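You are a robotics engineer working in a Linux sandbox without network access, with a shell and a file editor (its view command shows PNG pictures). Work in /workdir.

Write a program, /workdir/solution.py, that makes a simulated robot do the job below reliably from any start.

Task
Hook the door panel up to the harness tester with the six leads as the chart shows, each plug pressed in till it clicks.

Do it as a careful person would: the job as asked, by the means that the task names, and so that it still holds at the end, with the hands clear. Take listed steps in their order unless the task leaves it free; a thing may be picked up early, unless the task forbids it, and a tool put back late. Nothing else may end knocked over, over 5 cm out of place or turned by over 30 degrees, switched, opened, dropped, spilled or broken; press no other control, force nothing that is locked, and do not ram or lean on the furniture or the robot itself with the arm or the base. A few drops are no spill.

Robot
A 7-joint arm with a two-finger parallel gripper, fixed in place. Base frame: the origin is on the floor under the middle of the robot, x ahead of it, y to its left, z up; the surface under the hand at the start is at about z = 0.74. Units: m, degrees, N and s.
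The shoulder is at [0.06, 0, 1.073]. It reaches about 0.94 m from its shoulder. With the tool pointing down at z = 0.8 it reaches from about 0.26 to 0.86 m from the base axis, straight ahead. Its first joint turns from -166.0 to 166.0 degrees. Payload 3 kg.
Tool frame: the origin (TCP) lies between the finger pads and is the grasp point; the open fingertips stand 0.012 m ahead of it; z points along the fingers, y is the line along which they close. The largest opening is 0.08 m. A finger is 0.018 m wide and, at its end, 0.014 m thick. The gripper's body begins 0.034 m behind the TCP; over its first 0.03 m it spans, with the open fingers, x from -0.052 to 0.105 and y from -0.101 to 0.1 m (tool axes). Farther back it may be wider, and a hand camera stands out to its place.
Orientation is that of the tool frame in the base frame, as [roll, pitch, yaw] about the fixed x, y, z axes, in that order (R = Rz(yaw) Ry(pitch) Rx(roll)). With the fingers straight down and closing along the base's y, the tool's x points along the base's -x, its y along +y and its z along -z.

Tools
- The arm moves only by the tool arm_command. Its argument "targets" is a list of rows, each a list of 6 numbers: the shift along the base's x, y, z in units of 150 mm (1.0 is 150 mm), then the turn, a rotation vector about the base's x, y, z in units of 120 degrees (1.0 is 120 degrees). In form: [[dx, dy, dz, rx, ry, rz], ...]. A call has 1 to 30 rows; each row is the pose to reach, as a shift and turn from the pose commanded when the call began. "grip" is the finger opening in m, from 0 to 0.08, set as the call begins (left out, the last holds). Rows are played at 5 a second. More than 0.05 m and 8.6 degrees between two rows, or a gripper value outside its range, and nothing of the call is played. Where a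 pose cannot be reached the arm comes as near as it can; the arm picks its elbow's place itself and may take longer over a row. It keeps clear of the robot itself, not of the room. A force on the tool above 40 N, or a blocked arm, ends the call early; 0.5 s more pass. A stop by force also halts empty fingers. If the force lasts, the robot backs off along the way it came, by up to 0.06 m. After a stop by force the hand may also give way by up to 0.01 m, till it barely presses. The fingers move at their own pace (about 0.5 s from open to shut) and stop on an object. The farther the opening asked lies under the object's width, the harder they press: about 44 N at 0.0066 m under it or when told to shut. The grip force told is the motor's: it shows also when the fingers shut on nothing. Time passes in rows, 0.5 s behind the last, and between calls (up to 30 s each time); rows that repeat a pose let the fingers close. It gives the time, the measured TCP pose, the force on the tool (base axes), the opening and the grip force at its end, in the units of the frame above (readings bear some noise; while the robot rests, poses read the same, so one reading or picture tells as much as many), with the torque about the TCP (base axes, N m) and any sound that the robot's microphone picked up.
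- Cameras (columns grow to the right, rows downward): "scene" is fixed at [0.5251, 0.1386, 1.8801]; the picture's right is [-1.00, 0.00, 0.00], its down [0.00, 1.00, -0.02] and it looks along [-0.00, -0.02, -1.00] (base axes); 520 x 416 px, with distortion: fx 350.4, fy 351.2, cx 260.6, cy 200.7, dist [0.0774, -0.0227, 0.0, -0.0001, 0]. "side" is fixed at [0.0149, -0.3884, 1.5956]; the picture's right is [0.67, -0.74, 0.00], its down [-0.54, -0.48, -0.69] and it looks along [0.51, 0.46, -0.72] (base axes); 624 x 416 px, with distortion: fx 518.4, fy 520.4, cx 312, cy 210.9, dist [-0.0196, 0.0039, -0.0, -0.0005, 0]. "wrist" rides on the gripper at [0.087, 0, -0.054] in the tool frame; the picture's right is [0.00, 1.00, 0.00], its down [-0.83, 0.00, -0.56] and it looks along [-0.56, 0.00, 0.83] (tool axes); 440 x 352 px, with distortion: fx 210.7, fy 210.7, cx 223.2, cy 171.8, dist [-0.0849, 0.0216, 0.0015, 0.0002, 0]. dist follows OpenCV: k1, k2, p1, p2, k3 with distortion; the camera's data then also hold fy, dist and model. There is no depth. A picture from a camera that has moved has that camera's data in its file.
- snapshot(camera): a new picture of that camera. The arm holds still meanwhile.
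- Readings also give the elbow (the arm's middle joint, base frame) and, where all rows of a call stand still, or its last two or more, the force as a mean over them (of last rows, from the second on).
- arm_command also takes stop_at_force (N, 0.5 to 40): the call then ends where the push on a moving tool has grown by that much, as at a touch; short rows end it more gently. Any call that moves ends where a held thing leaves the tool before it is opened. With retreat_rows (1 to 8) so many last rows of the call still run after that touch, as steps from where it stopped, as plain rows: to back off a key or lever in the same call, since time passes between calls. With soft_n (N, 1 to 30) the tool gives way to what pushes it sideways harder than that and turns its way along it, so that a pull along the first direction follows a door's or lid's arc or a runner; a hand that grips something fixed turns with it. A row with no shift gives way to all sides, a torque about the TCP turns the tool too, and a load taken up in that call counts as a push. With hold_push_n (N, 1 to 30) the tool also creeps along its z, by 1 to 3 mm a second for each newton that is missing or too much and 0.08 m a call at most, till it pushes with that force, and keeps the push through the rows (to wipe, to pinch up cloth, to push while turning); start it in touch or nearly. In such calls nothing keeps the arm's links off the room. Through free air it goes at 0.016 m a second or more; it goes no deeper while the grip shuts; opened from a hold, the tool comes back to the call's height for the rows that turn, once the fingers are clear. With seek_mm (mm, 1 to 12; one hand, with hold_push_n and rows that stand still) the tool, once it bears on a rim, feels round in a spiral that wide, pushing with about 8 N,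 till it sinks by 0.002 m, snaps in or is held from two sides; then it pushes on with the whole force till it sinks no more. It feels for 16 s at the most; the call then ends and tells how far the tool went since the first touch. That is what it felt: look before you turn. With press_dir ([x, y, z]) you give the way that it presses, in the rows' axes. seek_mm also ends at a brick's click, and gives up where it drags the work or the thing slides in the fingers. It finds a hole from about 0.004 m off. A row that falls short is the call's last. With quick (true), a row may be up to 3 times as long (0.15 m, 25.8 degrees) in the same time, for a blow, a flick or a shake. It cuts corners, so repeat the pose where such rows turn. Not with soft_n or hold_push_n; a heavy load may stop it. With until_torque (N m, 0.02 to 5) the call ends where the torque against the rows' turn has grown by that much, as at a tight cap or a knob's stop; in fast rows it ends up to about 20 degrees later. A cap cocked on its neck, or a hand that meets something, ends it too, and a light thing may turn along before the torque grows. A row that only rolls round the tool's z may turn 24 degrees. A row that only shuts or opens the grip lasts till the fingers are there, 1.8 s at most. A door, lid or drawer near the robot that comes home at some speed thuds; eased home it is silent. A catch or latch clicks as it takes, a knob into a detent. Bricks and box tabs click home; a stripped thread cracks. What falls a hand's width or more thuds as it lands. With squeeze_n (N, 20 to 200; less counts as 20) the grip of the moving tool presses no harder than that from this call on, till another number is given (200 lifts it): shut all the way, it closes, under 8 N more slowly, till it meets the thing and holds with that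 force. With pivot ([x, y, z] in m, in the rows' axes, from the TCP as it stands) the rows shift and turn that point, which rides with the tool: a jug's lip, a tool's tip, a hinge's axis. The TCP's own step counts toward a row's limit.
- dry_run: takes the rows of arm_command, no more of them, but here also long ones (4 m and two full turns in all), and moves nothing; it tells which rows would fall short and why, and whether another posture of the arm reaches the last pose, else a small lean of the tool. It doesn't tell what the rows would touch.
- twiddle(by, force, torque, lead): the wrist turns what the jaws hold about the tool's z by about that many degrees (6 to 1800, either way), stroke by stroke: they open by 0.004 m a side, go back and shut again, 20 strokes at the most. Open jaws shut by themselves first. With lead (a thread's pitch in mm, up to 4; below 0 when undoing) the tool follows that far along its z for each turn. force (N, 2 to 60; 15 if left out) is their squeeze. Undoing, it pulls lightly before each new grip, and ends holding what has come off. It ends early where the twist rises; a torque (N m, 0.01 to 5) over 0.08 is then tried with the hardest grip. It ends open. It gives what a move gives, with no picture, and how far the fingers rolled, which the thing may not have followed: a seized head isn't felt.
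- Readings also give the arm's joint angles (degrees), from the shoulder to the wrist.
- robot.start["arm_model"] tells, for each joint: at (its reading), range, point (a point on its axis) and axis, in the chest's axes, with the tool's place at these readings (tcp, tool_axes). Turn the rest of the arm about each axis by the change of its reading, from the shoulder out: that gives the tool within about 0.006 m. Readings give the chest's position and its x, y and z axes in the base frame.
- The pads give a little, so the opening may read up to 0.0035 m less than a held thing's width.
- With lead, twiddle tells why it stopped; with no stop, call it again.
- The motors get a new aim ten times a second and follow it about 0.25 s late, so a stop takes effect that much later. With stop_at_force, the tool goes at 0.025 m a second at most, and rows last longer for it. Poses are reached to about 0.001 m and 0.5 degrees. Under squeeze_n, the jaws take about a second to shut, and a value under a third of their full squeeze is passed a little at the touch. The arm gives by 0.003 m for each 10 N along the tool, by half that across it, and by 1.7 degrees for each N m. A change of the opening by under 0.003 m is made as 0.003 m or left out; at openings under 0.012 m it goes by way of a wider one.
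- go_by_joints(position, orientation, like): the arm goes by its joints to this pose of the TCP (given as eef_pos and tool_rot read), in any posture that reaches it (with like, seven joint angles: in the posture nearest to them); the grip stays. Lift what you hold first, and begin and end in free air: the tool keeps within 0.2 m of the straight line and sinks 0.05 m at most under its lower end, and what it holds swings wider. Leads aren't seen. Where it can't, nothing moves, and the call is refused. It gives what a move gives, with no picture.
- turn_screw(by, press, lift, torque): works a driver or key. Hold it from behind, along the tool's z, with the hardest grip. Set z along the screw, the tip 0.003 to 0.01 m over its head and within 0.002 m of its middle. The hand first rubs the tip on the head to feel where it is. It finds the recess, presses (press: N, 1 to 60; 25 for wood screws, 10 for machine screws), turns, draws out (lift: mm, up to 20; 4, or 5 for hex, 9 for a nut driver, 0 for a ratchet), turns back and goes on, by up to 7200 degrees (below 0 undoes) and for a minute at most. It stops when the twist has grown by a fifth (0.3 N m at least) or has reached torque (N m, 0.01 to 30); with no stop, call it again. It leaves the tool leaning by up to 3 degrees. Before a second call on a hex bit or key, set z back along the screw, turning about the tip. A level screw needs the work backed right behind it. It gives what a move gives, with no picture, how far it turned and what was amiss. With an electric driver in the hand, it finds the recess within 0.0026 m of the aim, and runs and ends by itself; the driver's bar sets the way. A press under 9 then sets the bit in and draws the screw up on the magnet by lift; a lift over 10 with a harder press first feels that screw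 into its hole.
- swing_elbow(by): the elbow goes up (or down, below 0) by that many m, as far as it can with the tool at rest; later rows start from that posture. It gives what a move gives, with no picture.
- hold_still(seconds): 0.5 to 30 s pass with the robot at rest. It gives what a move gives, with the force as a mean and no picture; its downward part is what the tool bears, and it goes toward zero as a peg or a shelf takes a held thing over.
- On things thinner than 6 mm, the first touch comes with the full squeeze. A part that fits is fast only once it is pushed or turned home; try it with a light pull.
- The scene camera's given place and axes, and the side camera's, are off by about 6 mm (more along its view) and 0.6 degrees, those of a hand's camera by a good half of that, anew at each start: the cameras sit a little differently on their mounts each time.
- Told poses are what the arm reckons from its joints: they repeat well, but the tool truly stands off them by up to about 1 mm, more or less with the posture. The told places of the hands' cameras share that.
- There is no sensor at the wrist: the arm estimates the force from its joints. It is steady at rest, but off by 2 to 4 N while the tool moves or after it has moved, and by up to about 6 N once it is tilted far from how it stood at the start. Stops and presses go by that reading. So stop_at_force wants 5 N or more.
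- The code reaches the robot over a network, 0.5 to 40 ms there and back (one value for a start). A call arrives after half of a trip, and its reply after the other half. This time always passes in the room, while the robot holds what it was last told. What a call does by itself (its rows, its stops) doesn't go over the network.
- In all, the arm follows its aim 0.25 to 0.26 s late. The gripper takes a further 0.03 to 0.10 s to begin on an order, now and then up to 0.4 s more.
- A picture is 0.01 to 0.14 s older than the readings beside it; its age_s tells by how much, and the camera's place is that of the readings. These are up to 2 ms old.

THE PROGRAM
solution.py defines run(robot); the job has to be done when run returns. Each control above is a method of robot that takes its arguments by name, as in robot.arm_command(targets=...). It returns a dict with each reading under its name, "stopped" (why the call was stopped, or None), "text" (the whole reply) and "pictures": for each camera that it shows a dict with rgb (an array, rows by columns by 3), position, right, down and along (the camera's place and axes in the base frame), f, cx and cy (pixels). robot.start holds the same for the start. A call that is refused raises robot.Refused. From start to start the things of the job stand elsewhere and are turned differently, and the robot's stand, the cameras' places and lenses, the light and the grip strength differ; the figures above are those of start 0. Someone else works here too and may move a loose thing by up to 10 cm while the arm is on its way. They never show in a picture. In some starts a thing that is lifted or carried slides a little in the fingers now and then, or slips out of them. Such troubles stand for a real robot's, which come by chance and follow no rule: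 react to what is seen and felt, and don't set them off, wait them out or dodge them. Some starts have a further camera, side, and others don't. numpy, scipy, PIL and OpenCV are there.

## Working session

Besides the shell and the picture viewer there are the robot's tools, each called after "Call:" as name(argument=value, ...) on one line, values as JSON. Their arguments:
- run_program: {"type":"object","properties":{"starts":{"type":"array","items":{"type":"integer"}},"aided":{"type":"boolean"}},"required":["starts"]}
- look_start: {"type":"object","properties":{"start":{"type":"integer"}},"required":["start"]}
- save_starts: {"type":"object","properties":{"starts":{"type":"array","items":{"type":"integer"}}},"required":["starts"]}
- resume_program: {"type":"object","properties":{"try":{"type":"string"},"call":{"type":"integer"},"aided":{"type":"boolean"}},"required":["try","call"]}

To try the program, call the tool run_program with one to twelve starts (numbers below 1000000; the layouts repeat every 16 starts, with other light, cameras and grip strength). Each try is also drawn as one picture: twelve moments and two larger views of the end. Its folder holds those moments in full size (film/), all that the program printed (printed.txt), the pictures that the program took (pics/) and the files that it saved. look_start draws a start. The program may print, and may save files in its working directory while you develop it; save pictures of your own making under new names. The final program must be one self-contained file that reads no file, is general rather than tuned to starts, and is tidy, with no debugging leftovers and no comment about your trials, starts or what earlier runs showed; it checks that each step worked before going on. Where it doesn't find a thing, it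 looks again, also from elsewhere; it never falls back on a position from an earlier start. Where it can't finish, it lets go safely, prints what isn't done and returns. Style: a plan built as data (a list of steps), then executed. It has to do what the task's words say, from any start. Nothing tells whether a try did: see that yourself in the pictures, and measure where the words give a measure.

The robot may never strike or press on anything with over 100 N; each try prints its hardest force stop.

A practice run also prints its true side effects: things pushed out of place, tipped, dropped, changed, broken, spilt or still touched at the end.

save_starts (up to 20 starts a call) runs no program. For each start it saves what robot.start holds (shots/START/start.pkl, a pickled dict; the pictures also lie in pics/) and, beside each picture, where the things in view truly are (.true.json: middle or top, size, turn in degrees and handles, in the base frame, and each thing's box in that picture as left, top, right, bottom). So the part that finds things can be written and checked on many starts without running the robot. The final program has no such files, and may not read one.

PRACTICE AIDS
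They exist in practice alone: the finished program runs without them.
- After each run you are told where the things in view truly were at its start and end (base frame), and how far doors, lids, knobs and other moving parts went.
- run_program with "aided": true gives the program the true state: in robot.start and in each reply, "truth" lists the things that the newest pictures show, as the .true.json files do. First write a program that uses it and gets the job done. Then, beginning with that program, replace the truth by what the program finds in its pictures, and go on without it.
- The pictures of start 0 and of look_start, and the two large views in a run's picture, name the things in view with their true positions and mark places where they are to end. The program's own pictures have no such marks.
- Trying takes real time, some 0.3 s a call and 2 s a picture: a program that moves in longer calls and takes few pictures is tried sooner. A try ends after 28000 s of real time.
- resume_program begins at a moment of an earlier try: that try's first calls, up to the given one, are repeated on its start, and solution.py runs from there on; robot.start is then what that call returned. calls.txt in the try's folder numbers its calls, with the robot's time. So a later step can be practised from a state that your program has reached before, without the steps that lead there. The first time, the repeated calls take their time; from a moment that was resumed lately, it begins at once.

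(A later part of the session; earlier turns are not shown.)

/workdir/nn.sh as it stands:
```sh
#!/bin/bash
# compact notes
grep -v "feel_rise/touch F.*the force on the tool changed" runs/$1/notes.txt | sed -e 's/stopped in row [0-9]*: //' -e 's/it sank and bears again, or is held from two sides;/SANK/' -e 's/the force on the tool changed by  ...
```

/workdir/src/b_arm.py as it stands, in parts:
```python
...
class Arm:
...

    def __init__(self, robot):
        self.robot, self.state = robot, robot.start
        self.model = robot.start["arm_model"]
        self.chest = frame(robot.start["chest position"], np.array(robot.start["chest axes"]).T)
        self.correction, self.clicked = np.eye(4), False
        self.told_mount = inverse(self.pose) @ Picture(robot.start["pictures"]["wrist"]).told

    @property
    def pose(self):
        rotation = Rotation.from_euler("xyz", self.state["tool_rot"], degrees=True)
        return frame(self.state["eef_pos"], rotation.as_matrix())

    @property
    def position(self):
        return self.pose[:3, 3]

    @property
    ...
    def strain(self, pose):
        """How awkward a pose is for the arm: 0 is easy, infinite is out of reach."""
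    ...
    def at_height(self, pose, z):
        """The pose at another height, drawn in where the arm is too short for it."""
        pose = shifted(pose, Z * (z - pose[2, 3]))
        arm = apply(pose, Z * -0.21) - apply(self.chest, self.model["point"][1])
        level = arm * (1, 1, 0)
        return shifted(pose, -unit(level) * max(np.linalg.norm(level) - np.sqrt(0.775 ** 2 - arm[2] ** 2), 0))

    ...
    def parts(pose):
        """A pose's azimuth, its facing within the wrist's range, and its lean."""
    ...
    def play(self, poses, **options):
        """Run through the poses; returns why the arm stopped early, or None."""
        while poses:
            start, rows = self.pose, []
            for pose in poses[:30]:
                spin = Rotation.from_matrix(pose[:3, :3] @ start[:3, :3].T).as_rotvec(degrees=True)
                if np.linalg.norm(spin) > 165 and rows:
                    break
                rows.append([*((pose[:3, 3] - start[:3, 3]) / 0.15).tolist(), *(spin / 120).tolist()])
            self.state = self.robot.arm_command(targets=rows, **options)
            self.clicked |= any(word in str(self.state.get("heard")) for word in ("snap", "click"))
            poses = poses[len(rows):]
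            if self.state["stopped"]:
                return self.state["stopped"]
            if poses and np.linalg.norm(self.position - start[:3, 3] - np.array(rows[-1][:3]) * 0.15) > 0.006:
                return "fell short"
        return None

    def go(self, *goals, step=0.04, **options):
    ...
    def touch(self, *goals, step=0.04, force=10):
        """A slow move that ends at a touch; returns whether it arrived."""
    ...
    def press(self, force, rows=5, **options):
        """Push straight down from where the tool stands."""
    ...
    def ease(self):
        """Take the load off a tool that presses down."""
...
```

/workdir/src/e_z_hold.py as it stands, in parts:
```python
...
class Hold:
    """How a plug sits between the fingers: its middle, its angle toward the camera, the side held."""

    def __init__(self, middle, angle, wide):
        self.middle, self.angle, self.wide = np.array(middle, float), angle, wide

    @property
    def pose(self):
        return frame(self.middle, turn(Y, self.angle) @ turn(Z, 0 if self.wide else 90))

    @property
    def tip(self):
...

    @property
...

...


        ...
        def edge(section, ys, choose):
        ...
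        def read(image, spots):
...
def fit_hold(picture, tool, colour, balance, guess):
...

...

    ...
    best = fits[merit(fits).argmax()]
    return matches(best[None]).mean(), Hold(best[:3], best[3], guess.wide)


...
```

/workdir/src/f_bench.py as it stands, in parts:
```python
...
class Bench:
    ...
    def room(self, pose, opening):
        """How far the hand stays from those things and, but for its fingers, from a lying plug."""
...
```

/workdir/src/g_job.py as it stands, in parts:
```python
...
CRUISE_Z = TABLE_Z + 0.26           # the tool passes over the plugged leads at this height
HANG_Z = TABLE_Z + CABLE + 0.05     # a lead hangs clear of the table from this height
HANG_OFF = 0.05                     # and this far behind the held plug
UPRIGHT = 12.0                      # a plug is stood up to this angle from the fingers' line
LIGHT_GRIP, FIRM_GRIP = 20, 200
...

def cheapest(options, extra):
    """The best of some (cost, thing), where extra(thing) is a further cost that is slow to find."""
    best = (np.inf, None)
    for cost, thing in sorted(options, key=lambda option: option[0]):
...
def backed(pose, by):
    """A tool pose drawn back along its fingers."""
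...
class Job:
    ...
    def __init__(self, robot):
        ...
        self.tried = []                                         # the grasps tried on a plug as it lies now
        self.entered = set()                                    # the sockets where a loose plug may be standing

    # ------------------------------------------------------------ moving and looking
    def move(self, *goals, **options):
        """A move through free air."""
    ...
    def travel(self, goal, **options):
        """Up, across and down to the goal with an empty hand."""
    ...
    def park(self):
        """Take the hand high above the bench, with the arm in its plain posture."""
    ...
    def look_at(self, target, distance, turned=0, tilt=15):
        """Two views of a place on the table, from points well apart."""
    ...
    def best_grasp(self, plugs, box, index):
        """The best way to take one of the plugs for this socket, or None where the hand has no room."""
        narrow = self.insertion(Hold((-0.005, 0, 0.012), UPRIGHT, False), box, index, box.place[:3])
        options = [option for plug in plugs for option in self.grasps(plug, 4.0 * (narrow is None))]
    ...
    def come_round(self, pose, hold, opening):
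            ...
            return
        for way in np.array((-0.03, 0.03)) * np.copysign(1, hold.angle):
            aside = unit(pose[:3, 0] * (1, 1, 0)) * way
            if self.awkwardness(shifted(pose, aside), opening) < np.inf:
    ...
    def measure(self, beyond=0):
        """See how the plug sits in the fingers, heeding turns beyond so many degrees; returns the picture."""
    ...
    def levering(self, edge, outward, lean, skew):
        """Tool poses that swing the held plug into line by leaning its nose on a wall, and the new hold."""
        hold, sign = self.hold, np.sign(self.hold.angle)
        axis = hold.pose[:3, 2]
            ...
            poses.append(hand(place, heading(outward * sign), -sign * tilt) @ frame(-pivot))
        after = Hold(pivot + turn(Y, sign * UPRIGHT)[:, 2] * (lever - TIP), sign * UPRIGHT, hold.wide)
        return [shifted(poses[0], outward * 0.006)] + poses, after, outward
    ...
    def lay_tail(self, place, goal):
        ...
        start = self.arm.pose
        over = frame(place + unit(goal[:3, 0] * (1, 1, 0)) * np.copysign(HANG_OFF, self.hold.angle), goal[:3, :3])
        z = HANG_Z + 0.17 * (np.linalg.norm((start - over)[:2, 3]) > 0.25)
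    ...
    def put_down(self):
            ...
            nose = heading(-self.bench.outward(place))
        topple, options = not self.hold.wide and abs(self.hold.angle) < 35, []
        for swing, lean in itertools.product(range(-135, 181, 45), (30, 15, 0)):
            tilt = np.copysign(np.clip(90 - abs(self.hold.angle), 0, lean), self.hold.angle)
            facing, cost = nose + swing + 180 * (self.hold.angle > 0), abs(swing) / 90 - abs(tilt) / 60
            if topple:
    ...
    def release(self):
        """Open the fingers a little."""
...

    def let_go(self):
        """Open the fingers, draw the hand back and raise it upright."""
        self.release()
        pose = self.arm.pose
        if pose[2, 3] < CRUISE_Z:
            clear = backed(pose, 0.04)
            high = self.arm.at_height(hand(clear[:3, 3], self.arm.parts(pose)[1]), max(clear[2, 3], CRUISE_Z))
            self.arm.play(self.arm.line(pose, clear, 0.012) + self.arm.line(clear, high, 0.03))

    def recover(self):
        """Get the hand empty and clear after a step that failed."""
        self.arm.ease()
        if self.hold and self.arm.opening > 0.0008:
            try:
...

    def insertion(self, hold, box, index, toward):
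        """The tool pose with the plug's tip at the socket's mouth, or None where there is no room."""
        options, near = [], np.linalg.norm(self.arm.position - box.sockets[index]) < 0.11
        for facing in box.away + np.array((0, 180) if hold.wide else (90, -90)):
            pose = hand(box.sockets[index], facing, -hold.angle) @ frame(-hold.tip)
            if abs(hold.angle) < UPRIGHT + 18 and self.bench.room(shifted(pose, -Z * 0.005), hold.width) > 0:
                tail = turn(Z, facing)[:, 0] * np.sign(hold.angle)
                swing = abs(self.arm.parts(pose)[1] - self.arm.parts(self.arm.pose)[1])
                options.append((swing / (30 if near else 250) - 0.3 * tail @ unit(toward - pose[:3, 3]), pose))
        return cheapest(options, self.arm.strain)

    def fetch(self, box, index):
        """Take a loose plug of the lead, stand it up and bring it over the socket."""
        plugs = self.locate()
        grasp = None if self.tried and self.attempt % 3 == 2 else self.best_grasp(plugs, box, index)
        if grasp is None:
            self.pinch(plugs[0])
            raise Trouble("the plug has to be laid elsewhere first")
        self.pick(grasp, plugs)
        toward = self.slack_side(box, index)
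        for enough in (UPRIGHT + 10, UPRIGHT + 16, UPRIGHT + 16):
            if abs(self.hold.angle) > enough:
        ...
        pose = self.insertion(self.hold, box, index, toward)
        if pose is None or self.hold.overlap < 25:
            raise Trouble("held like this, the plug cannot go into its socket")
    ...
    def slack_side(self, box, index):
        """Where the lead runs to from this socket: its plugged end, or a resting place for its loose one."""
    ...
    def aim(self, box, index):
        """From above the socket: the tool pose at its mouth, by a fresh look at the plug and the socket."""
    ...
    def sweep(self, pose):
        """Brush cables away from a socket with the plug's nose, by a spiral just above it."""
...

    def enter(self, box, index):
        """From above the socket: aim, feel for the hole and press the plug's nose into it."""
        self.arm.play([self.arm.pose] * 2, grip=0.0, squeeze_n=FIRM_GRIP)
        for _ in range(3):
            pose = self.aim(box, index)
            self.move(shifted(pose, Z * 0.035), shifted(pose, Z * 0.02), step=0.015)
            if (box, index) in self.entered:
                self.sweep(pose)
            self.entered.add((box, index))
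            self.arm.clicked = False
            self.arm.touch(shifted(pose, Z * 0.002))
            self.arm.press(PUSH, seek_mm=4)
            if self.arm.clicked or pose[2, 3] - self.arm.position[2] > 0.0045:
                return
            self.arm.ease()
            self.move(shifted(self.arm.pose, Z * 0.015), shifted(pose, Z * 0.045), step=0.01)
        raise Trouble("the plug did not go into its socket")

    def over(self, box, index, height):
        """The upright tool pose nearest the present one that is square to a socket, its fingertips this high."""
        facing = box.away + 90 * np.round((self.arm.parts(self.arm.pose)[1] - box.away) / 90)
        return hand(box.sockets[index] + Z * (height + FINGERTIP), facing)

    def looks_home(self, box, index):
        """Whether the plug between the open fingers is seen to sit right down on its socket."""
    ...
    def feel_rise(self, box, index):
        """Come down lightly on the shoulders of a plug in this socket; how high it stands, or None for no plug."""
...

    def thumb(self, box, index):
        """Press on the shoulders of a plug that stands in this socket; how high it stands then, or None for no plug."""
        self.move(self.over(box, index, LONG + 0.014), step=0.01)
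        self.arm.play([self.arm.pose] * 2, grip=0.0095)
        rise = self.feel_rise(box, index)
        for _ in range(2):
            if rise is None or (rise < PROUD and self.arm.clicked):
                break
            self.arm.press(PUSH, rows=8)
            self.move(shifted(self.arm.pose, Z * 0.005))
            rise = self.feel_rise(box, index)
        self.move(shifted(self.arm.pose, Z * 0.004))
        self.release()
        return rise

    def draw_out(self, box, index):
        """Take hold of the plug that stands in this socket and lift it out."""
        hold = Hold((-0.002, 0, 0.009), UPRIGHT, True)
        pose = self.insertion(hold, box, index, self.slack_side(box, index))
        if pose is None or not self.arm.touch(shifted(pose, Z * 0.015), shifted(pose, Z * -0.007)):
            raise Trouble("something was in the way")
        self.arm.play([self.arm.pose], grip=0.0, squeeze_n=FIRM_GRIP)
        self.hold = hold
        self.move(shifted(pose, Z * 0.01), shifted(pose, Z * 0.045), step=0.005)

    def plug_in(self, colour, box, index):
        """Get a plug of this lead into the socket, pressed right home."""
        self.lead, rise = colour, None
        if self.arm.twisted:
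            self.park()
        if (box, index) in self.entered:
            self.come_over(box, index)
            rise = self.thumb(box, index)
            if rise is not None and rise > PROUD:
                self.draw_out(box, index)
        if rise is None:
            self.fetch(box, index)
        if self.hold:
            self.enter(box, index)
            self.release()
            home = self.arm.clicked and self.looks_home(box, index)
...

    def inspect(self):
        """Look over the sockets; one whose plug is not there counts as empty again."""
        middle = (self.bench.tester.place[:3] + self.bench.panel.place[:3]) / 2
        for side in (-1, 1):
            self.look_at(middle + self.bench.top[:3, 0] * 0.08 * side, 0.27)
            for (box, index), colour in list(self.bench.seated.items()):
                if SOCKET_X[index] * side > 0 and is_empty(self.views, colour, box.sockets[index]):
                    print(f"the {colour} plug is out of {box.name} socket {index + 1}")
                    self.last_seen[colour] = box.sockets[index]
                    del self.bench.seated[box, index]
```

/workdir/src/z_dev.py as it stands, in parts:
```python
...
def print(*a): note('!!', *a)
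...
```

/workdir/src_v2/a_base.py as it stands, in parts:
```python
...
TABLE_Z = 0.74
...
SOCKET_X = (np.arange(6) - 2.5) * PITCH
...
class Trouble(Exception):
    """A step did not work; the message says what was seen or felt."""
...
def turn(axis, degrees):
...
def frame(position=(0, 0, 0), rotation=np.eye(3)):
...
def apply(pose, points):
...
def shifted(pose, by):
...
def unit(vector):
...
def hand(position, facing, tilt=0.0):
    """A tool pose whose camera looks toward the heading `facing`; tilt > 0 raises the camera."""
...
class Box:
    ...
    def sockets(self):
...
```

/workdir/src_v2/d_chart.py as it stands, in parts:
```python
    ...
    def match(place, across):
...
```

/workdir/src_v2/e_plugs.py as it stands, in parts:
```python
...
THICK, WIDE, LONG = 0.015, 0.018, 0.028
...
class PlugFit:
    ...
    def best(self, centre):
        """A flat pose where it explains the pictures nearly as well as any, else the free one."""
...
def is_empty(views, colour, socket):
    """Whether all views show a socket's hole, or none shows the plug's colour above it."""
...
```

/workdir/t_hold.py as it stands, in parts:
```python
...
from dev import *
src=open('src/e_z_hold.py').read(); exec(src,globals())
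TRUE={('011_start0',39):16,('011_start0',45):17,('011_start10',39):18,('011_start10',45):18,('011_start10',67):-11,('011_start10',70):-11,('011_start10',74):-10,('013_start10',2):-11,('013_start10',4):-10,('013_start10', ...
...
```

View /workdir/v/show.png

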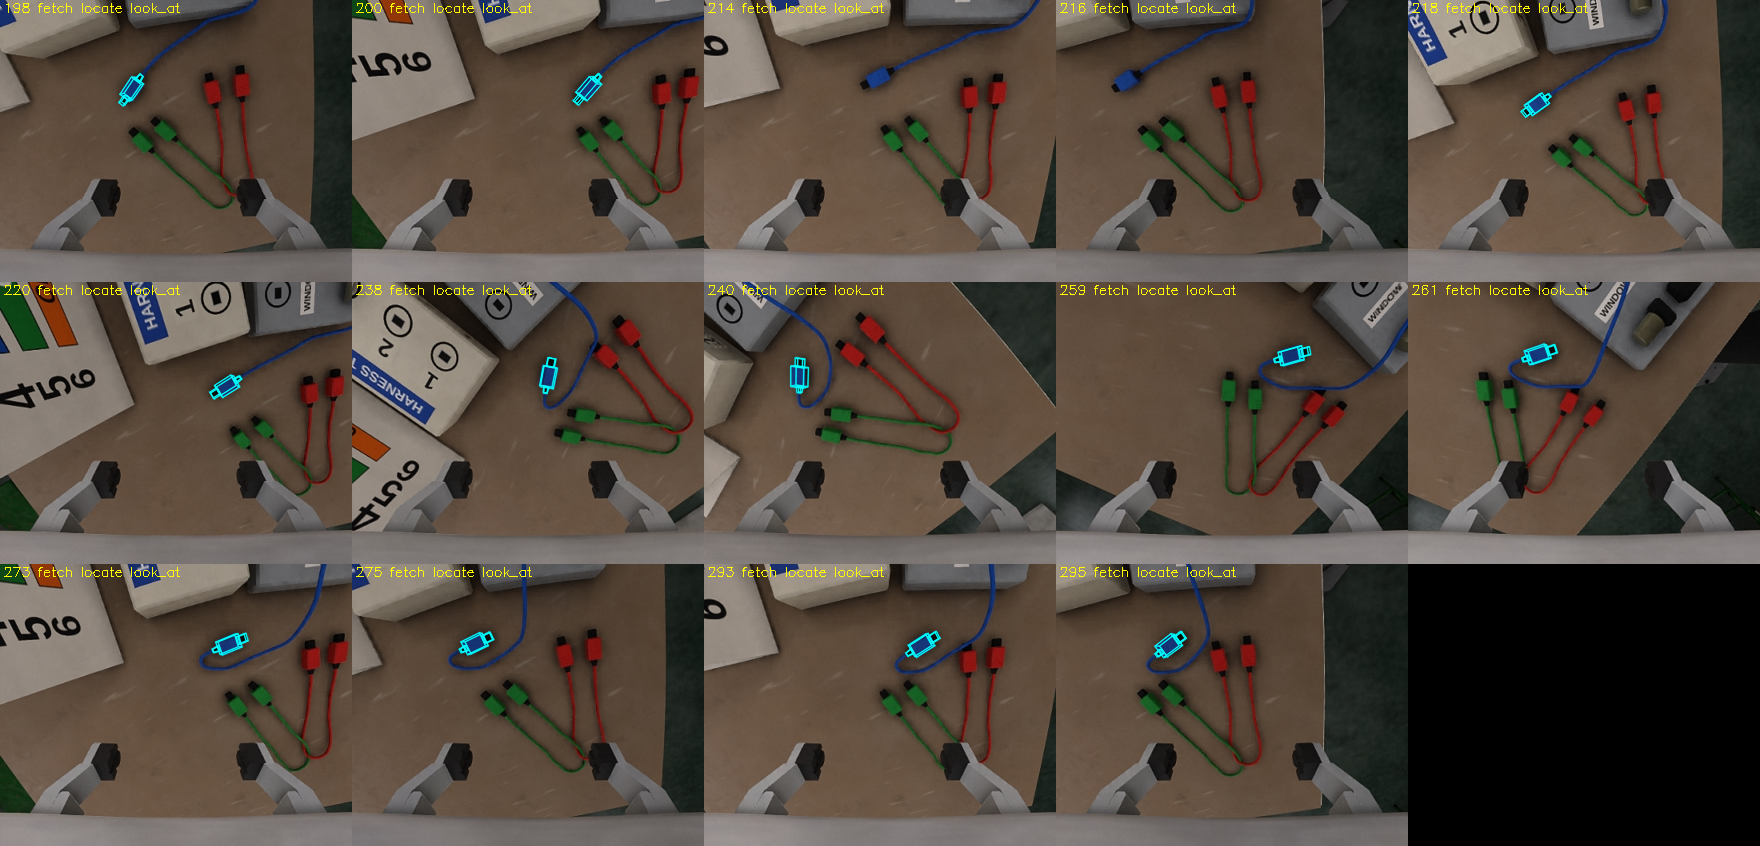

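```bash
cd /workdir && cat > ed.py <<'EOF'
def sub(path, old, new):
    s=open('/workdir/src/'+path).read()
    assert s.count(old)==1, (path, s.count(old), old[:70])
    open('/workdir/src/'+path,'w').write(s.replace(old,new))
def between(path, start, end, new):
    s=open('/workdir/src/'+path).read(); a=s.index(start); b=s.index(end,a) if end else len(s)
    open('/workdir/src/'+path,'w').write(s[:a]+new+s[b:])
EOF
python - <<'EOF'
from ed import *
sub('b_arm.py','np.sqrt(0.775 ** 2 - arm[2] ** 2)','np.sqrt(0.775 ** 2 - 1.2 * arm[2] ** 2)')
sub('b_arm.py','''        self.correction, self.clicked = np.eye(4), False
''','''        self.correction = np.eye(4)
        self.clicked, self.pops = False, 0                      # plugs heard going home and coming out
''')
sub('b_arm.py','''            poses = poses[len(rows):]
''','''            self.pops += str(self.state.get("heard")).count("pop")
            poses = poses[len(rows):]
''')
between('e_z_hold.py','''    """How a plug sits between''','''    @property
    def pose''','''    """How a plug sits between the fingers: its middle, its angle toward the camera, the side held.
    `side` is 1 where the cable leaves away from the camera, else -1."""

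    def __init__(self, middle, angle, wide, side=1):
        self.middle, self.angle, self.wide = np.array(middle, float), angle, wide
        self.side = np.sign(angle) if abs(angle) > 15 else side

''')
sub('e_z_hold.py','Hold(best[:3], best[3], guess.wide)','Hold(best[:3], best[3], guess.wide, guess.side)')
g='g_job.py'
between(g,'UPRIGHT = 12.0','\n\ndef cheapest','''UPRIGHT = 4.0                       # a plug is stood up to this angle from the fingers' line
SLANT = 30.0                        # and can be plugged in up to this one
LIGHT_GRIP, FIRM_GRIP = 20, 200
LIGHT_PUSH, FIRM_PUSH = 12, 28
FINGERTIP = 0.013                   # ahead of the tool's origin
PROUD = 0.0013                      # a plug that stands higher than this is not home
''')
sub(g,'''        self.entered = set()                                    # the sockets where a loose plug may be standing
''','''        self.entered = set()                                    # the sockets that a plug has been brought to
        self.unsure = set()                                     # those where it may be standing loose
''')
sub(g,'Hold((-0.005, 0, 0.012), UPRIGHT, False)','Hold((-0.005, 0, 0.012), UPRIGHT + 6, False)')
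sub(g,'np.copysign(1, hold.angle):\n            aside','hold.side:\n            aside')
sub(g,'hold, sign = self.hold, np.sign(self.hold.angle)','hold, sign = self.hold, self.hold.side')
sub(g,'sign * UPRIGHT, hold.wide)','sign * UPRIGHT, hold.wide, sign)')
sub(g,'np.copysign(HANG_OFF, self.hold.angle)','HANG_OFF * self.hold.side')
sub(g,'tilt = np.copysign(np.clip(90 - abs(self.hold.angle), 0, lean), self.hold.angle)','tilt = np.clip(90 - abs(self.hold.angle), 0, lean) * self.hold.side')
sub(g,'180 * (self.hold.angle > 0)','180 * (self.hold.side > 0)')
sub(g,'abs(self.hold.angle) < 35, []','abs(self.hold.angle) < SLANT, []')
between(g,'    def let_go(self)','    def recover(self)','''    def let_go(self):
        """Open the fingers and raise the hand upright, turning it free of any cable that it catches."""
        self.release()
        clear, facing = backed(self.arm.pose, 0.035), self.arm.parts(self.arm.pose)[1]
        for swing, force in ((0, 8), (45, 8), (-45, 8), (0, 25)):
            if self.arm.position[2] > SNAG_Z - 0.01:
                break
            high = self.arm.at_height(hand(clear[:3, 3], facing + swing), max(clear[2, 3], SNAG_Z))
            self.arm.touch(*[clear] * int(self.arm.position[2] < clear[2, 3]), high, force=force)
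        if self.arm.position[2] < CRUISE_Z:
            self.arm.go(self.arm.at_height(self.arm.pose, CRUISE_Z))

''')
sub(g,'HANG_Z = TABLE_Z','SNAG_Z = TABLE_Z + 0.19             # below this the hand can be caught in them\nHANG_Z = TABLE_Z')
between(g,'    def insertion(self','    def fetch(self','''    def insertion(self, hold, box, index, toward):
        """The tool pose with the plug's tip at the socket's mouth, or None where there is no room."""
        options, near = [], np.linalg.norm(self.arm.position - box.sockets[index]) < 0.11
        for facing in box.away + np.array((0, 180) if hold.wide else (90, -90)):
            pose = hand(box.sockets[index], facing, -hold.angle) @ frame(-hold.tip)
            if abs(hold.angle) < SLANT and self.bench.room(shifted(pose, -Z * 0.005), hold.width) > 0:
                tail = turn(Z, facing)[:, 0] * hold.side
                swing = abs(self.arm.parts(pose)[1] - self.arm.parts(self.arm.pose)[1])
                options.append((swing / (30 if near else 250) - 0.3 * tail @ unit(toward - pose[:3, 3]), pose))
        return cheapest(options, self.entanglement)

    def entanglement(self, pose):
        """The cost of a pose at a socket: the arm's strain, and more if the camera is among plugged leads."""
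        camera = (pose @ self.arm.told_mount)[:3, 3]
        among = any(np.linalg.norm((box.sockets[index] - camera)[:2]) < 0.06 for box, index in self.bench.seated)
        return self.arm.strain(pose) + 1.0 * among

''')
sub(g,'(UPRIGHT + 10, UPRIGHT + 16, UPRIGHT + 16)','(SLANT - 10, SLANT - 3, SLANT - 3)')
sub(g,'if pose is None or self.hold.overlap < 25:','if pose is None or self.hold.overlap < 5:')
between(g,'    def enter(self','    def over(self','''    def enter(self, box, index):
        """From above the socket: aim, feel for the hole and press the plug in, gently if it is held by its edge."""
        firm = self.hold.overlap > 35
        self.arm.play([self.arm.pose] * 2, grip=0.0, squeeze_n=FIRM_GRIP if firm else LIGHT_GRIP)
        for _ in range(3):
            pose = self.aim(box, index)
            self.move(shifted(pose, Z * 0.035), shifted(pose, Z * 0.02), step=0.015)
            if (box, index) in self.entered:
                self.sweep(pose)
            self.entered.add((box, index))
            self.unsure.add((box, index))
            self.arm.clicked = False
            self.arm.touch(shifted(pose, Z * 0.002))
            self.arm.press(FIRM_PUSH if firm else LIGHT_PUSH, seek_mm=4)
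            if self.arm.clicked:
                return
            self.measure(beyond=5)
            if box.place[2] - apply(self.arm.pose, self.hold.tip)[2] > 0.004:
                return
            self.arm.ease()
            self.move(shifted(self.arm.pose, Z * 0.015), shifted(pose, Z * 0.045), step=0.01)
        raise Trouble("the plug did not go into its socket")

''')
between(g,'    def thumb(self','    def inspect(self','''    def thumb(self, box, index):
        """Press on the shoulders of a plug that stands in this socket; how high it stands then, or None for no plug."""
        self.move(self.over(box, index, LONG + 0.013), step=0.01)
        self.arm.play([self.arm.pose] * 2, grip=0.0095)
        rise = self.feel_rise(box, index)
        for presses in range(4):
            if rise is None or rise < PROUD and (presses or self.arm.clicked):
                break
            self.arm.press(FIRM_PUSH, rows=8)
            self.arm.ease()
            self.move(shifted(self.arm.pose, Z * 0.004))
            rise = self.feel_rise(box, index)
        self.move(shifted(self.arm.pose, Z * 0.004))
        self.release()
        return rise

    def revisit(self, box, index):
        """Come over a socket with an empty hand and press on the plug there; returns as `thumb` does."""
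        self.look_at(box.sockets[index], 0.3)
        pose = cheapest([(0, hand(box.sockets[index] + Z * 0.06, box.away + turned)) for turned in (0, 180)],
                        self.entanglement)
        if pose is None:
            raise Trouble("the socket is out of reach")
        self.travel(pose, grip=0.03)
        self.arm.clicked = False
        return self.thumb(box, index)

    def draw_out(self, box, index):
        """Take hold of the plug that stands in this socket and lift it out."""
        hold, pops = Hold((-0.002, 0, 0.009), UPRIGHT + 6, True), self.arm.pops
        pose = self.insertion(hold, box, index, self.slack_side(box, index))
        if pose is None or not self.arm.touch(shifted(pose, Z * 0.015), shifted(pose, Z * -0.007)):
            raise Trouble("something was in the way")
        self.arm.play([self.arm.pose], grip=0.0, squeeze_n=FIRM_GRIP)
        self.hold = hold
        self.move(shifted(pose, Z * 0.01), shifted(pose, Z * 0.045), step=0.005)
        self.arm.pops = pops

    def plug_in(self, colour, box, index):
        """Get a plug of this lead into the socket, pressed right home."""
        self.lead = colour
        if self.arm.twisted:
            self.park()
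        rise = self.revisit(box, index) if (box, index) in self.unsure else None
        if rise is None:
            if (box, index) in self.unsure:
                self.unsure.remove((box, index))
                self.let_go()
            self.fetch(box, index)
        elif rise > PROUD:
            self.draw_out(box, index)
        if self.hold:
            self.enter(box, index)
            self.release()
            rise = 0 if self.arm.clicked and self.looks_home(box, index) else self.thumb(box, index)
            if rise is None or rise > PROUD:
                raise Trouble("the plug has not gone home")
        self.bench.seated[box, index] = colour
        self.bench.litter.pop(colour, None)
        self.let_go()

''')
between(g,'    def inspect(self',None,'''    def inspect(self):
        """Look over the sockets, and feel them if more plugs were heard to come out than are seen missing."""
        middle = (self.bench.tester.place[:3] + self.bench.panel.place[:3]) / 2
        for side in (-1, 1):
            self.look_at(middle + self.bench.top[:3, 0] * 0.08 * side, 0.27)
            for box, index in list(self.bench.seated):
                if SOCKET_X[index] * side > 0 and is_empty(self.views, self.bench.seated[box, index], box.sockets[index]):
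                    self.note_loose(box, index)
        if self.arm.pops > 0:
            for box, index in list(self.bench.seated):
                rise = self.revisit(box, index)
                self.let_go()
                if rise is None or rise > PROUD:
                    self.note_loose(box, index)
        self.arm.pops = 0

    def note_loose(self, box, index):
        colour = self.bench.seated.pop((box, index))
        print(f"the {colour} plug has come out of {box.name} socket {index + 1}")
        self.last_seen[colour] = box.sockets[index]
        self.arm.pops -= 1
''')
EOF
./build.sh; grep -n "UPRIGHT\|\.angle" src/g_job.py | cut -c1-150
```

```text
9:UPRIGHT = 4.0                       # a plug is stood up to this angle from the fingers' line
254:        narrow = self.insertion(Hold((-0.005, 0, 0.012), UPRIGHT + 6, False), box, index, box.place[:3])
287:        self.hold = Hold(hold.middle, hold.angle, width > (THICK + WIDE) / 2 - 0.0003)
323:        change = max(abs(seen.angle - self.hold.angle), np.linalg.norm(seen.middle - self.hold.middle) / 0.0005)
324:        if match > 0.26 and self.hold.angle > -40 and change > beyond:
346:        lean = min(lean, abs(hold.angle) - UPRIGHT)
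347:        slants = np.linspace(abs(hold.angle) - lean, UPRIGHT, int((abs(hold.angle) - lean - UPRIGHT) / 4) + 2)
348:        stages = [(slant, lean) for slant in slants] + [(UPRIGHT, a) for a in np.linspace(lean, 0, int(lean / 4) + 2)]
352:            depth = np.interp(slant, (UPRIGHT, 60), (0.008, 0.015))
355:        after = Hold(pivot + turn(Y, sign * UPRIGHT)[:, 2] * (lever - TIP), sign * UPRIGHT, hold.wide, sign)
424:        topple, options = not self.hold.wide and abs(self.hold.angle) < SLANT, []
426:            tilt = np.clip(90 - abs(self.hold.angle), 0, lean) * self.hold.side
429:                facing, tilt, cost = nose + swing, -self.hold.angle, abs(abs(swing) - 90) / 30
483:            pose = hand(box.sockets[index], facing, -hold.angle) @ frame(-hold.tip)
484:            if abs(hold.angle) < SLANT and self.bench.room(shifted(pose, -Z * 0.005), hold.width) > 0:
506:            if abs(self.hold.angle) > enough:
611:        hold, pops = Hold((-0.002, 0, 0.009), UPRIGHT + 6, True), self.arm.pops
```

Call:
run_program(starts=[21,22], aided=true)

```text
start 21: the program ran to its end; ended at 1332 s after 641 calls; force stops 0; side effects: none; picture: runs/023_start21/film.png
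truly, at the start (base frame, m): red lead middle [0.035, 0.616, 0.743]; red plug middle [0.09, 0.519, 0.747], turned -106.0 degrees; red plug middle [0.12, 0.545, 0.747], turned -11.0 degrees; green lead middle [0.109, 0.666, 0.743]; green plug middle [0.159, 0.565, 0.747], turned -127.0 degrees; green plug middle [0.191, 0.589, 0.747], turned -11.0 degrees; white lead middle [0.205, 0.75, 0.743]; white plug middle [0.225, 0.639, 0.747], turned -143.0 degrees; white plug middle [0.262, 0.653, 0.747], turned -28.0 degrees; yellow lead middle [0.604, 0.086, 0.743]; yellow plug middle [0.548, 0.183, 0.747], turned -50.0 degrees; yellow plug middle [0.586, 0.197, 0.747], turned -108.0 degrees; orange lead middle [0.669, 0.209, 0.743]; orange plug middle [0.578, 0.275, 0.747], turned -26.0 degrees; orange plug middle [0.606, 0.302, 0.747], turned -84.0 degrees; blue lead middle [0.756, 0.364, 0.743]
truly, at the end (base frame, m): red lead middle [0.308, 0.563, 0.821]; red plug middle [0.253, 0.506, 0.783], turned 49.0 degrees; red plug middle [0.38, 0.541, 0.809], turned 45.0 degrees; green lead middle [0.523, 0.358, 0.818]; green plug middle [0.471, 0.331, 0.783], turned 52.0 degrees; green plug middle [0.497, 0.42, 0.809], turned -136.0 degrees; white lead middle [0.444, 0.436, 0.836]; white plug middle [0.428, 0.366, 0.783], turned 53.0 degrees; white plug middle [0.42, 0.5, 0.809], turned 44.0 degrees; yellow lead middle [0.293, 0.526, 0.838]; yellow plug middle [0.342, 0.58, 0.809], turned -136.0 degrees; yellow plug middle [0.34, 0.436, 0.783], turned 52.0 degrees; orange lead middle [0.488, 0.378, 0.831]; orange plug middle [0.537, 0.379, 0.809], turned 45.0 degrees; orange plug middle [0.384, 0.401, 0.783], turned -129.0 degrees; blue lead middle [0.371, 0.424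, 0.818]

start 22: the program ran to its end; ended at 2583 s after 1425 calls; force stops 2, the hardest at 40 N; side effects: none; picture: runs/023_start22/film.png
truly, at the start (base frame, m): red lead middle [0.045, 0.597, 0.744]; red plug middle [0.054, 0.485, 0.748], turned -73.0 degrees; red plug middle [0.098, 0.497, 0.748], turned -73.0 degrees; green lead middle [0.065, 0.584, 0.745]; green plug middle [0.162, 0.523, 0.747], turned -167.0 degrees; green plug middle [0.172, 0.564, 0.747], turned -57.0 degrees; white lead middle [0.318, 0.695, 0.743]; white plug middle [0.4, 0.619, 0.747], turned -106.0 degrees; white plug middle [0.422, 0.653, 0.747], turned 9.0 degrees; yellow lead middle [0.476, -0.031, 0.743]; yellow plug middle [0.434, 0.073, 0.747], turned -41.0 degrees; yellow plug middle [0.473, 0.081, 0.747], turned 15.0 degrees; orange lead middle [0.604, 0.092, 0.743]; orange plug middle [0.501, 0.136, 0.747], turned -13.0 degrees; orange plug middle [0.523, 0.169, 0.747], turned -71.0 degrees; blue lead middle [0.681, 0.154, 0.743]
truly, at the end (base frame, m): red lead middle [0.313, 0.39, 0.807]; red plug middle [0.359, 0.446, 0.811], turned -133.0 degrees; red plug middle [0.248, 0.441, 0.783], turned 46.0 degrees; green lead middle [0.491, 0.265, 0.82]; green plug middle [0.45, 0.248, 0.783], turned 47.0 degrees; green plug middle [0.479, 0.331, 0.811], turned -133.0 degrees; white lead middle [0.436, 0.334, 0.815]; white plug middle [0.399, 0.408, 0.809], turned 44.0 degrees; white plug middle [0.409, 0.286, 0.783], turned 49.0 degrees; yellow lead middle [0.334, 0.391, 0.814]; yellow plug middle [0.329, 0.364, 0.785], turned -134.0 degrees; yellow plug middle [0.318, 0.485, 0.809], turned -131.0 degrees; orange lead middle [0.443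, 0.351, 0.847]; orange plug middle [0.521, 0.293, 0.809], turned 48.0 degrees; orange plug middle [0.369, 0.325, 0.783], turned -135.0 degrees; blue lead middle [0.373, 0.415, 0.825]
```

```bash
cd /workdir; cat > ns.sh <<'EOF'
#!/bin/bash
# one line per step
./nn.sh $1 400 | python -c "
import sys,re
out=''
for l in sys.stdin:
    l=l.strip()
    if l.startswith('{'): continue
    m=re.match(r'== (\w+) (\w+) (\d) call (\d+) t (\d+)',l)
    if m: out+='\n%s%s%s@%s'%(m[1][0],m[2][0].upper(),m[3],m[4]); continue
    m=re.match(r'grasp@.*ang (-?\d+) w(\d) lean (\d+)',l)
    if m: out+=' g%s/%s/l%s'%(m[1],'nw'[int(m[2])],m[3]); continue
    m=re.match(r'hold@\d+ \[(.*?)\] (-?\d+) w\d ov(\d+).*match ([\d.]+) (\w+)',l)
    if m: out+=' h%s,ov%s%s'%(m[2],m[3],'' if m[5]=='used' else '?' if float(m[4])>0.26 else '!'); continue
    m=re.match(r'looks@\d+ (\w+) match ([\d.]+) rise ([-\d.]+) true(.*)',l)
    if m: out+=' L%s(%s,%s%s)'%(m[1][0],m[2],m[3],m[4].replace(' ','')); continue
    m=re.match(r'felt@\d+ (.*)',l)
    if m: out+=' f'+m[1]; continue
    m=re.match(r'call (\d+) (\S+) F \[.*?\] ?(.*)',l)
    if m:
        w=m[2].split('/'); r=m[3]
        if 'untwist' in w: out+=' U'
        elif w[-1]=='enter' and 'SANK' in r: out+=' SNAP' if 'snap' in r else ' sank'
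        elif w[-1] in('thumb','ease') and r in ('','snap'): out+=' snap' if r else ''
        elif 'TOUCH' in r: out+=' T:'+w[-2]
        else: out+=' [%s %s %s]'%(m[1],'/'.join(w[-2:]),r[:55])
        continue
    m=re.match(r'!! \w+ lead into \w+ socket \d: (.*)',l)
    if m: out+=' !!'+m[1][:50]; continue
    out+=' | '+l[:110]
print(out.strip())
"
EOF
chmod +x ns.sh; ./ns.sh 023_start21; ./ns.sh 023_start22
```

```text
wP5@23 g60/w/l30 h55,ov143? h11,ov75 h14,ov70 SNAP LT(0.28,0.1[0])
wT3@51 g60/n/l15 h56,ov181? h3,ov143 h2,ov165 SNAP LF(0.26,1.4[0]) f0.9 T:let_go T:let_go
bP2@86 g60/w/l30 h53,ov121? h10,ov32 h12,ov54 [112 enter [-1.4,-3.2,-5.6]] h13,ov70 !!the arm fell short
bP2@117 f6.5 snap f0.6
bT4@134 g80/n/l12 T:come_round T:come_round h82,ov106 h16,ov14 h15,ov24 sank h25,ov57 h18,ov22 sank h23,ov42? f5.9 snap f0.4
rP1@187 g60/w/l30 h56,ov139? h10,ov56 h11,ov56 SNAP LT(0.36,0.1[0])
rT2@215 g90/w/l12 h86,ov48 h13,ov2 !!held like this,the plug cannot go into its socket T:put_down | put down at [-0.38,-0.08] call 235
rT2@238 g90/w/l18 h85,ov44 h15,ov1 !!held like this,the plug cannot go into its socket [257 put_down/touch ] | put down at [-0.38,-0.03] call 257 U
rT2@262 g60/w/l30 !!the fingers stand at 0.0226 m: the plug is askew o | put down at [-0.38,-0.06] call 274
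rT2@277 g80/n/l29 h77,ov158? h12,ov60 h13,ov57 sank h19,ov69! f4.8 snap f0.7
gP6@314 g60/w/l30 T:come_round h55,ov127? h9,ov46 h9,ov49 sank h16,ov58 f5.8 f5.1 f5.1 f4.8 snap f1.2
gT5@367 U g90/w/l0 T:come_round !!something was in the way
gT5@388 g90/w/l0 T:come_round T:come_round !!the fingers closed to 0.0090 m,which is no plug U
gT5@407 | pinched [-0.036,0.0,0.004] opening 0.0032 call 420 !!the plug has to be laid elsewhere first | put down at [0.37,0.09] call 422
gT5@425 g80/w/l10 h76,ov144? h12,ov43 h15,ov58 SNAP LT(0.30,0.7[0])
yT1@453 g70/w/l23 h66,ov9 h7,ov4 !!held like this,the plug cannot go into its socket | put down at [0.28,0.14] call 473
yT1@477 g60/w/l30 h59,ov179? h4,ov106 h9,ov100 h7,ov101 SNAP LF(0.15,1.0[0]) f0.4
yP3@519 U g60/n/l30 !!the fingers stand at 0.0223 m: the plug is askew o | put down at [-0.37,0.07] call 533
yP3@536 g60/w/l30 h57,ov194? h2,ov110 h2,ov105 SNAP LT(0.38,-0.1[0])
oT6@562 g60/w/l30 h58,ov153? h7,ov65 h7,ov67 SNAP LT(0.32,0.2[0])
oP4@589 g30/n/l35 h49,ov163 h9,ov80 h11,ov77 SNAP LF(0.08,0.1[0]) f2.7 f0.5 | !! All twelve plugs have clicked home. | END seated 12 t 1332 cpu 65
wP5@23 g50/n/l40 h46,ov164? h6,ov92 h5,ov97 SNAP LT(0.26,-0.4[0])
wT3@52 U g90/w/l0 h86,ov175? h11,ov119 h5,ov234 T:enter h3,ov157 h5,ov146 SNAP LT(0.24,-0.2[0])
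bP2@91 g60/n/l30 h56,ov136? h10,ov46 h9,ov80 SNAP LT(0.29,-0.1)
bT4@121 g90/n/l12 h85,ov82 h10,ov2 !!held like this,the plug cannot go into its socket [146 put_down/carry ] T:put_down | put down at [-0.31,0.08] call 147 U
bT4@152 g90/w/l12 h84,ov62 h12,ov0 !!held like this,the plug cannot go into its socket T:put_down | put down at [-0.31,0.08] call 170
bT4@173 g60/w/l30 h55,ov158? h10,ov47 h8,ov84 [195 enter [-7.1,-0.1,-4.4]] h7,ov83? h4,ov81 [204 enter [-2.2,-1.8,-4.3]] h2,ov70? h-1,ov105 T:sweep [213 enter [-5.8,3.5,-3.8]] h-1,ov75? !!the plug did not go into its socket T:put_down | put down at [-0.32,0.07] call 219
bT4@222 fNone g80/w/l10 h35,ov0! T:stand_up !!something was in the way | put down at [-0.31,0.08] call 251
bT4@254 g60/w/l30 h33,ov120 h4,ov117! h-1,ov121 sank h-0,ov121? [283 feel_rise/touch the held thing left the tool; the commanded pose is] f11.4 snap [286 thumb the held thing left the tool; the commanded pose is] !!the arm stopped: the held thing left the tool; the U
bT4@292 f2.7 f2.9 f3.2 f2.5 f2.5 [322 draw_out pop] | drawn out@322 h11,ov206 sank h11,ov203? f2.8 f1.8 snap f0.6
rP1@346 g60/w/l30 h55,ov186? h5,ov96 h5,ov106 SNAP LT(0.36,0.2[0])
rT2@373 U g90/n/l0 h81,ov189? h7,ov116 h8,ov114 sank h9,ov115? f2.8 snap f-0.0
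gP6@411 g60/w/l30 h55,ov163? h6,ov58 h6,ov80 SNAP LT(0.28,-0.5[0])
gT5@440 U g90/w/l0 h91,ov201? h13,ov99 h13,ov109 SNAP LF(0.24,1.3[0]) f0.7
yT1@476 g60/w/l30 h56,ov142? h6,ov81 h6,ov88 SNAP LT(0.32,-0.1[0])
yP3@506 g-90/w/l0 h92,ov203? h-9,ov119 h-10,ov118 h-6,ov125? h-10,ov111 sank h-6,ov118? f4.4 f4.0 f3.8 f3.6 f1.9 !!the plug has not gone home
yP3@562 f1.9 f2.1 f2.1 f1.9 f1.9 | drawn out@591 h12,ov159 sank h16,ov144? f2.5 f2.4 f2.3 f2.3 f2.2 !!the plug has not gone home
yP3@623 f2.2 f2.0 f2.0 f1.9 f1.9 | drawn out@652 h12,ov141 sank h15,ov135? f2.7 [665 thumb the force on the tool passed its limit at 40 N (the] f1.9 f1.8 f1.7 f1.7 !!the plug has not gone home
yP3@683 f1.8 f1.6 f1.7 f1.7 f1.7 | drawn out@712 h13,ov146 sank h15,ov139? f2.5 f2.5 f2.4 f2.2 f2.1 !!the plug has not gone home
yP3@744 f1.8 f2.1 f2.0 f1.9 f2.1 | drawn out@773 h12,ov146 sank h15,ov135? f2.8 f2.3 f2.2 f2.1 f2.1 !!the plug has not gone home
yP3@805 f2.1 f2.1 f2.0 f2.1 f1.9 | drawn out@834 h11,ov185 sank h14,ov161? f2.1 f2.2 f2.1 f2.0 f2.2 !!the plug has not gone home
yP3@866 f2.0 f2.1 f2.1 f2.0 f1.9 | drawn out@895 h13,ov151 sank h14,ov149? f2.3 f2.5 f2.4 f2.1 f2.2 !!the plug has not gone home U
yP3@929 f2.4 f2.3 f2.0 f1.9 f2.1 | drawn out@958 h12,ov162 sank h15,ov149? f2.7 f2.4 f2.1 f2.1 f2.1 !!the plug has not gone home
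oT6@990 g60/w/l30 h56,ov147? h8,ov71 h6,ov104 SNAP LT(0.29,0.3[0])
oP4@1017 g60/w/l30 h56,ov184? h8,ov90 h8,ov61 SNAP LT(0.34,0.5[0])
yP3@1051 f2.3 f2.3 f2.1 f2.1 f2.3 | drawn out@1080 h12,ov170 [1087 enter the force on the tool passed its limit at 40 N (the sna] LF(0.28,3.6[2]) f2.7 f2.1 f1.9 f1.9 f2.2 !!the plug has not gone home
yP3@1112 f2.2 f1.8 f1.8 f1.9 f1.9 [1141 draw_out pop] | drawn out@1141 h13,ov139 sank h15,ov135? f2.6 f2.2 f2.3 f2.1 f2.0 !!the plug has not gone home
yP3@1173 f2.0 f2.0 f2.1 f2.0 f2.0 | drawn out@1202 h13,ov132 sank h14,ov139? f2.8 f2.4 f2.1 f2.5 f2.2 !!the plug has not gone home U
yP3@1236 f2.5 f2.2 f2.4 f2.1 f2.1 | drawn out@1265 h13,ov143 sank h14,ov149? f2.4 f2.4 f2.4 f2.4 f2.0 !!the plug has not gone home
yP3@1297 f1.9 f2.0 f2.2 f1.9 f2.0 | drawn out@1326 h12,ov175 SNAP LF(0.28,3.2[2]) f2.4 f1.8 f1.8 f1.8 f1.8 !!the plug has not gone home
yP3@1358 f1.9 f1.6 f2.0 f1.9 f1.9 [1387 draw_out pop] | drawn out@1387 h13,ov134 sank h15,ov131? f3.1 f2.0 f2.2 f2.1 f2.0 !!the plug has not gone home U | !! Not done: yellow lead into panel socket 3 | END seated 11 t 2583 cpu 95
```

```bash
cd /workdir && python zoom.py 023_start22 P 3 510 780 && cp v/show.png v/a.png && python zoom.py 023_start22 T 2 395 600 && cp v/show.png v/b.png && python zoom.py 023_start22 T 5 455 1030 && python -c "
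import cv2,numpy as np
a,b,c=[cv2.imread('v/'+n+'.png') for n in ('a','b','show')]
cv2.imwrite('v/show.png',np.vstack([a[:400],b[:200],c[:200]]))"
```

```text
20
10
27
```

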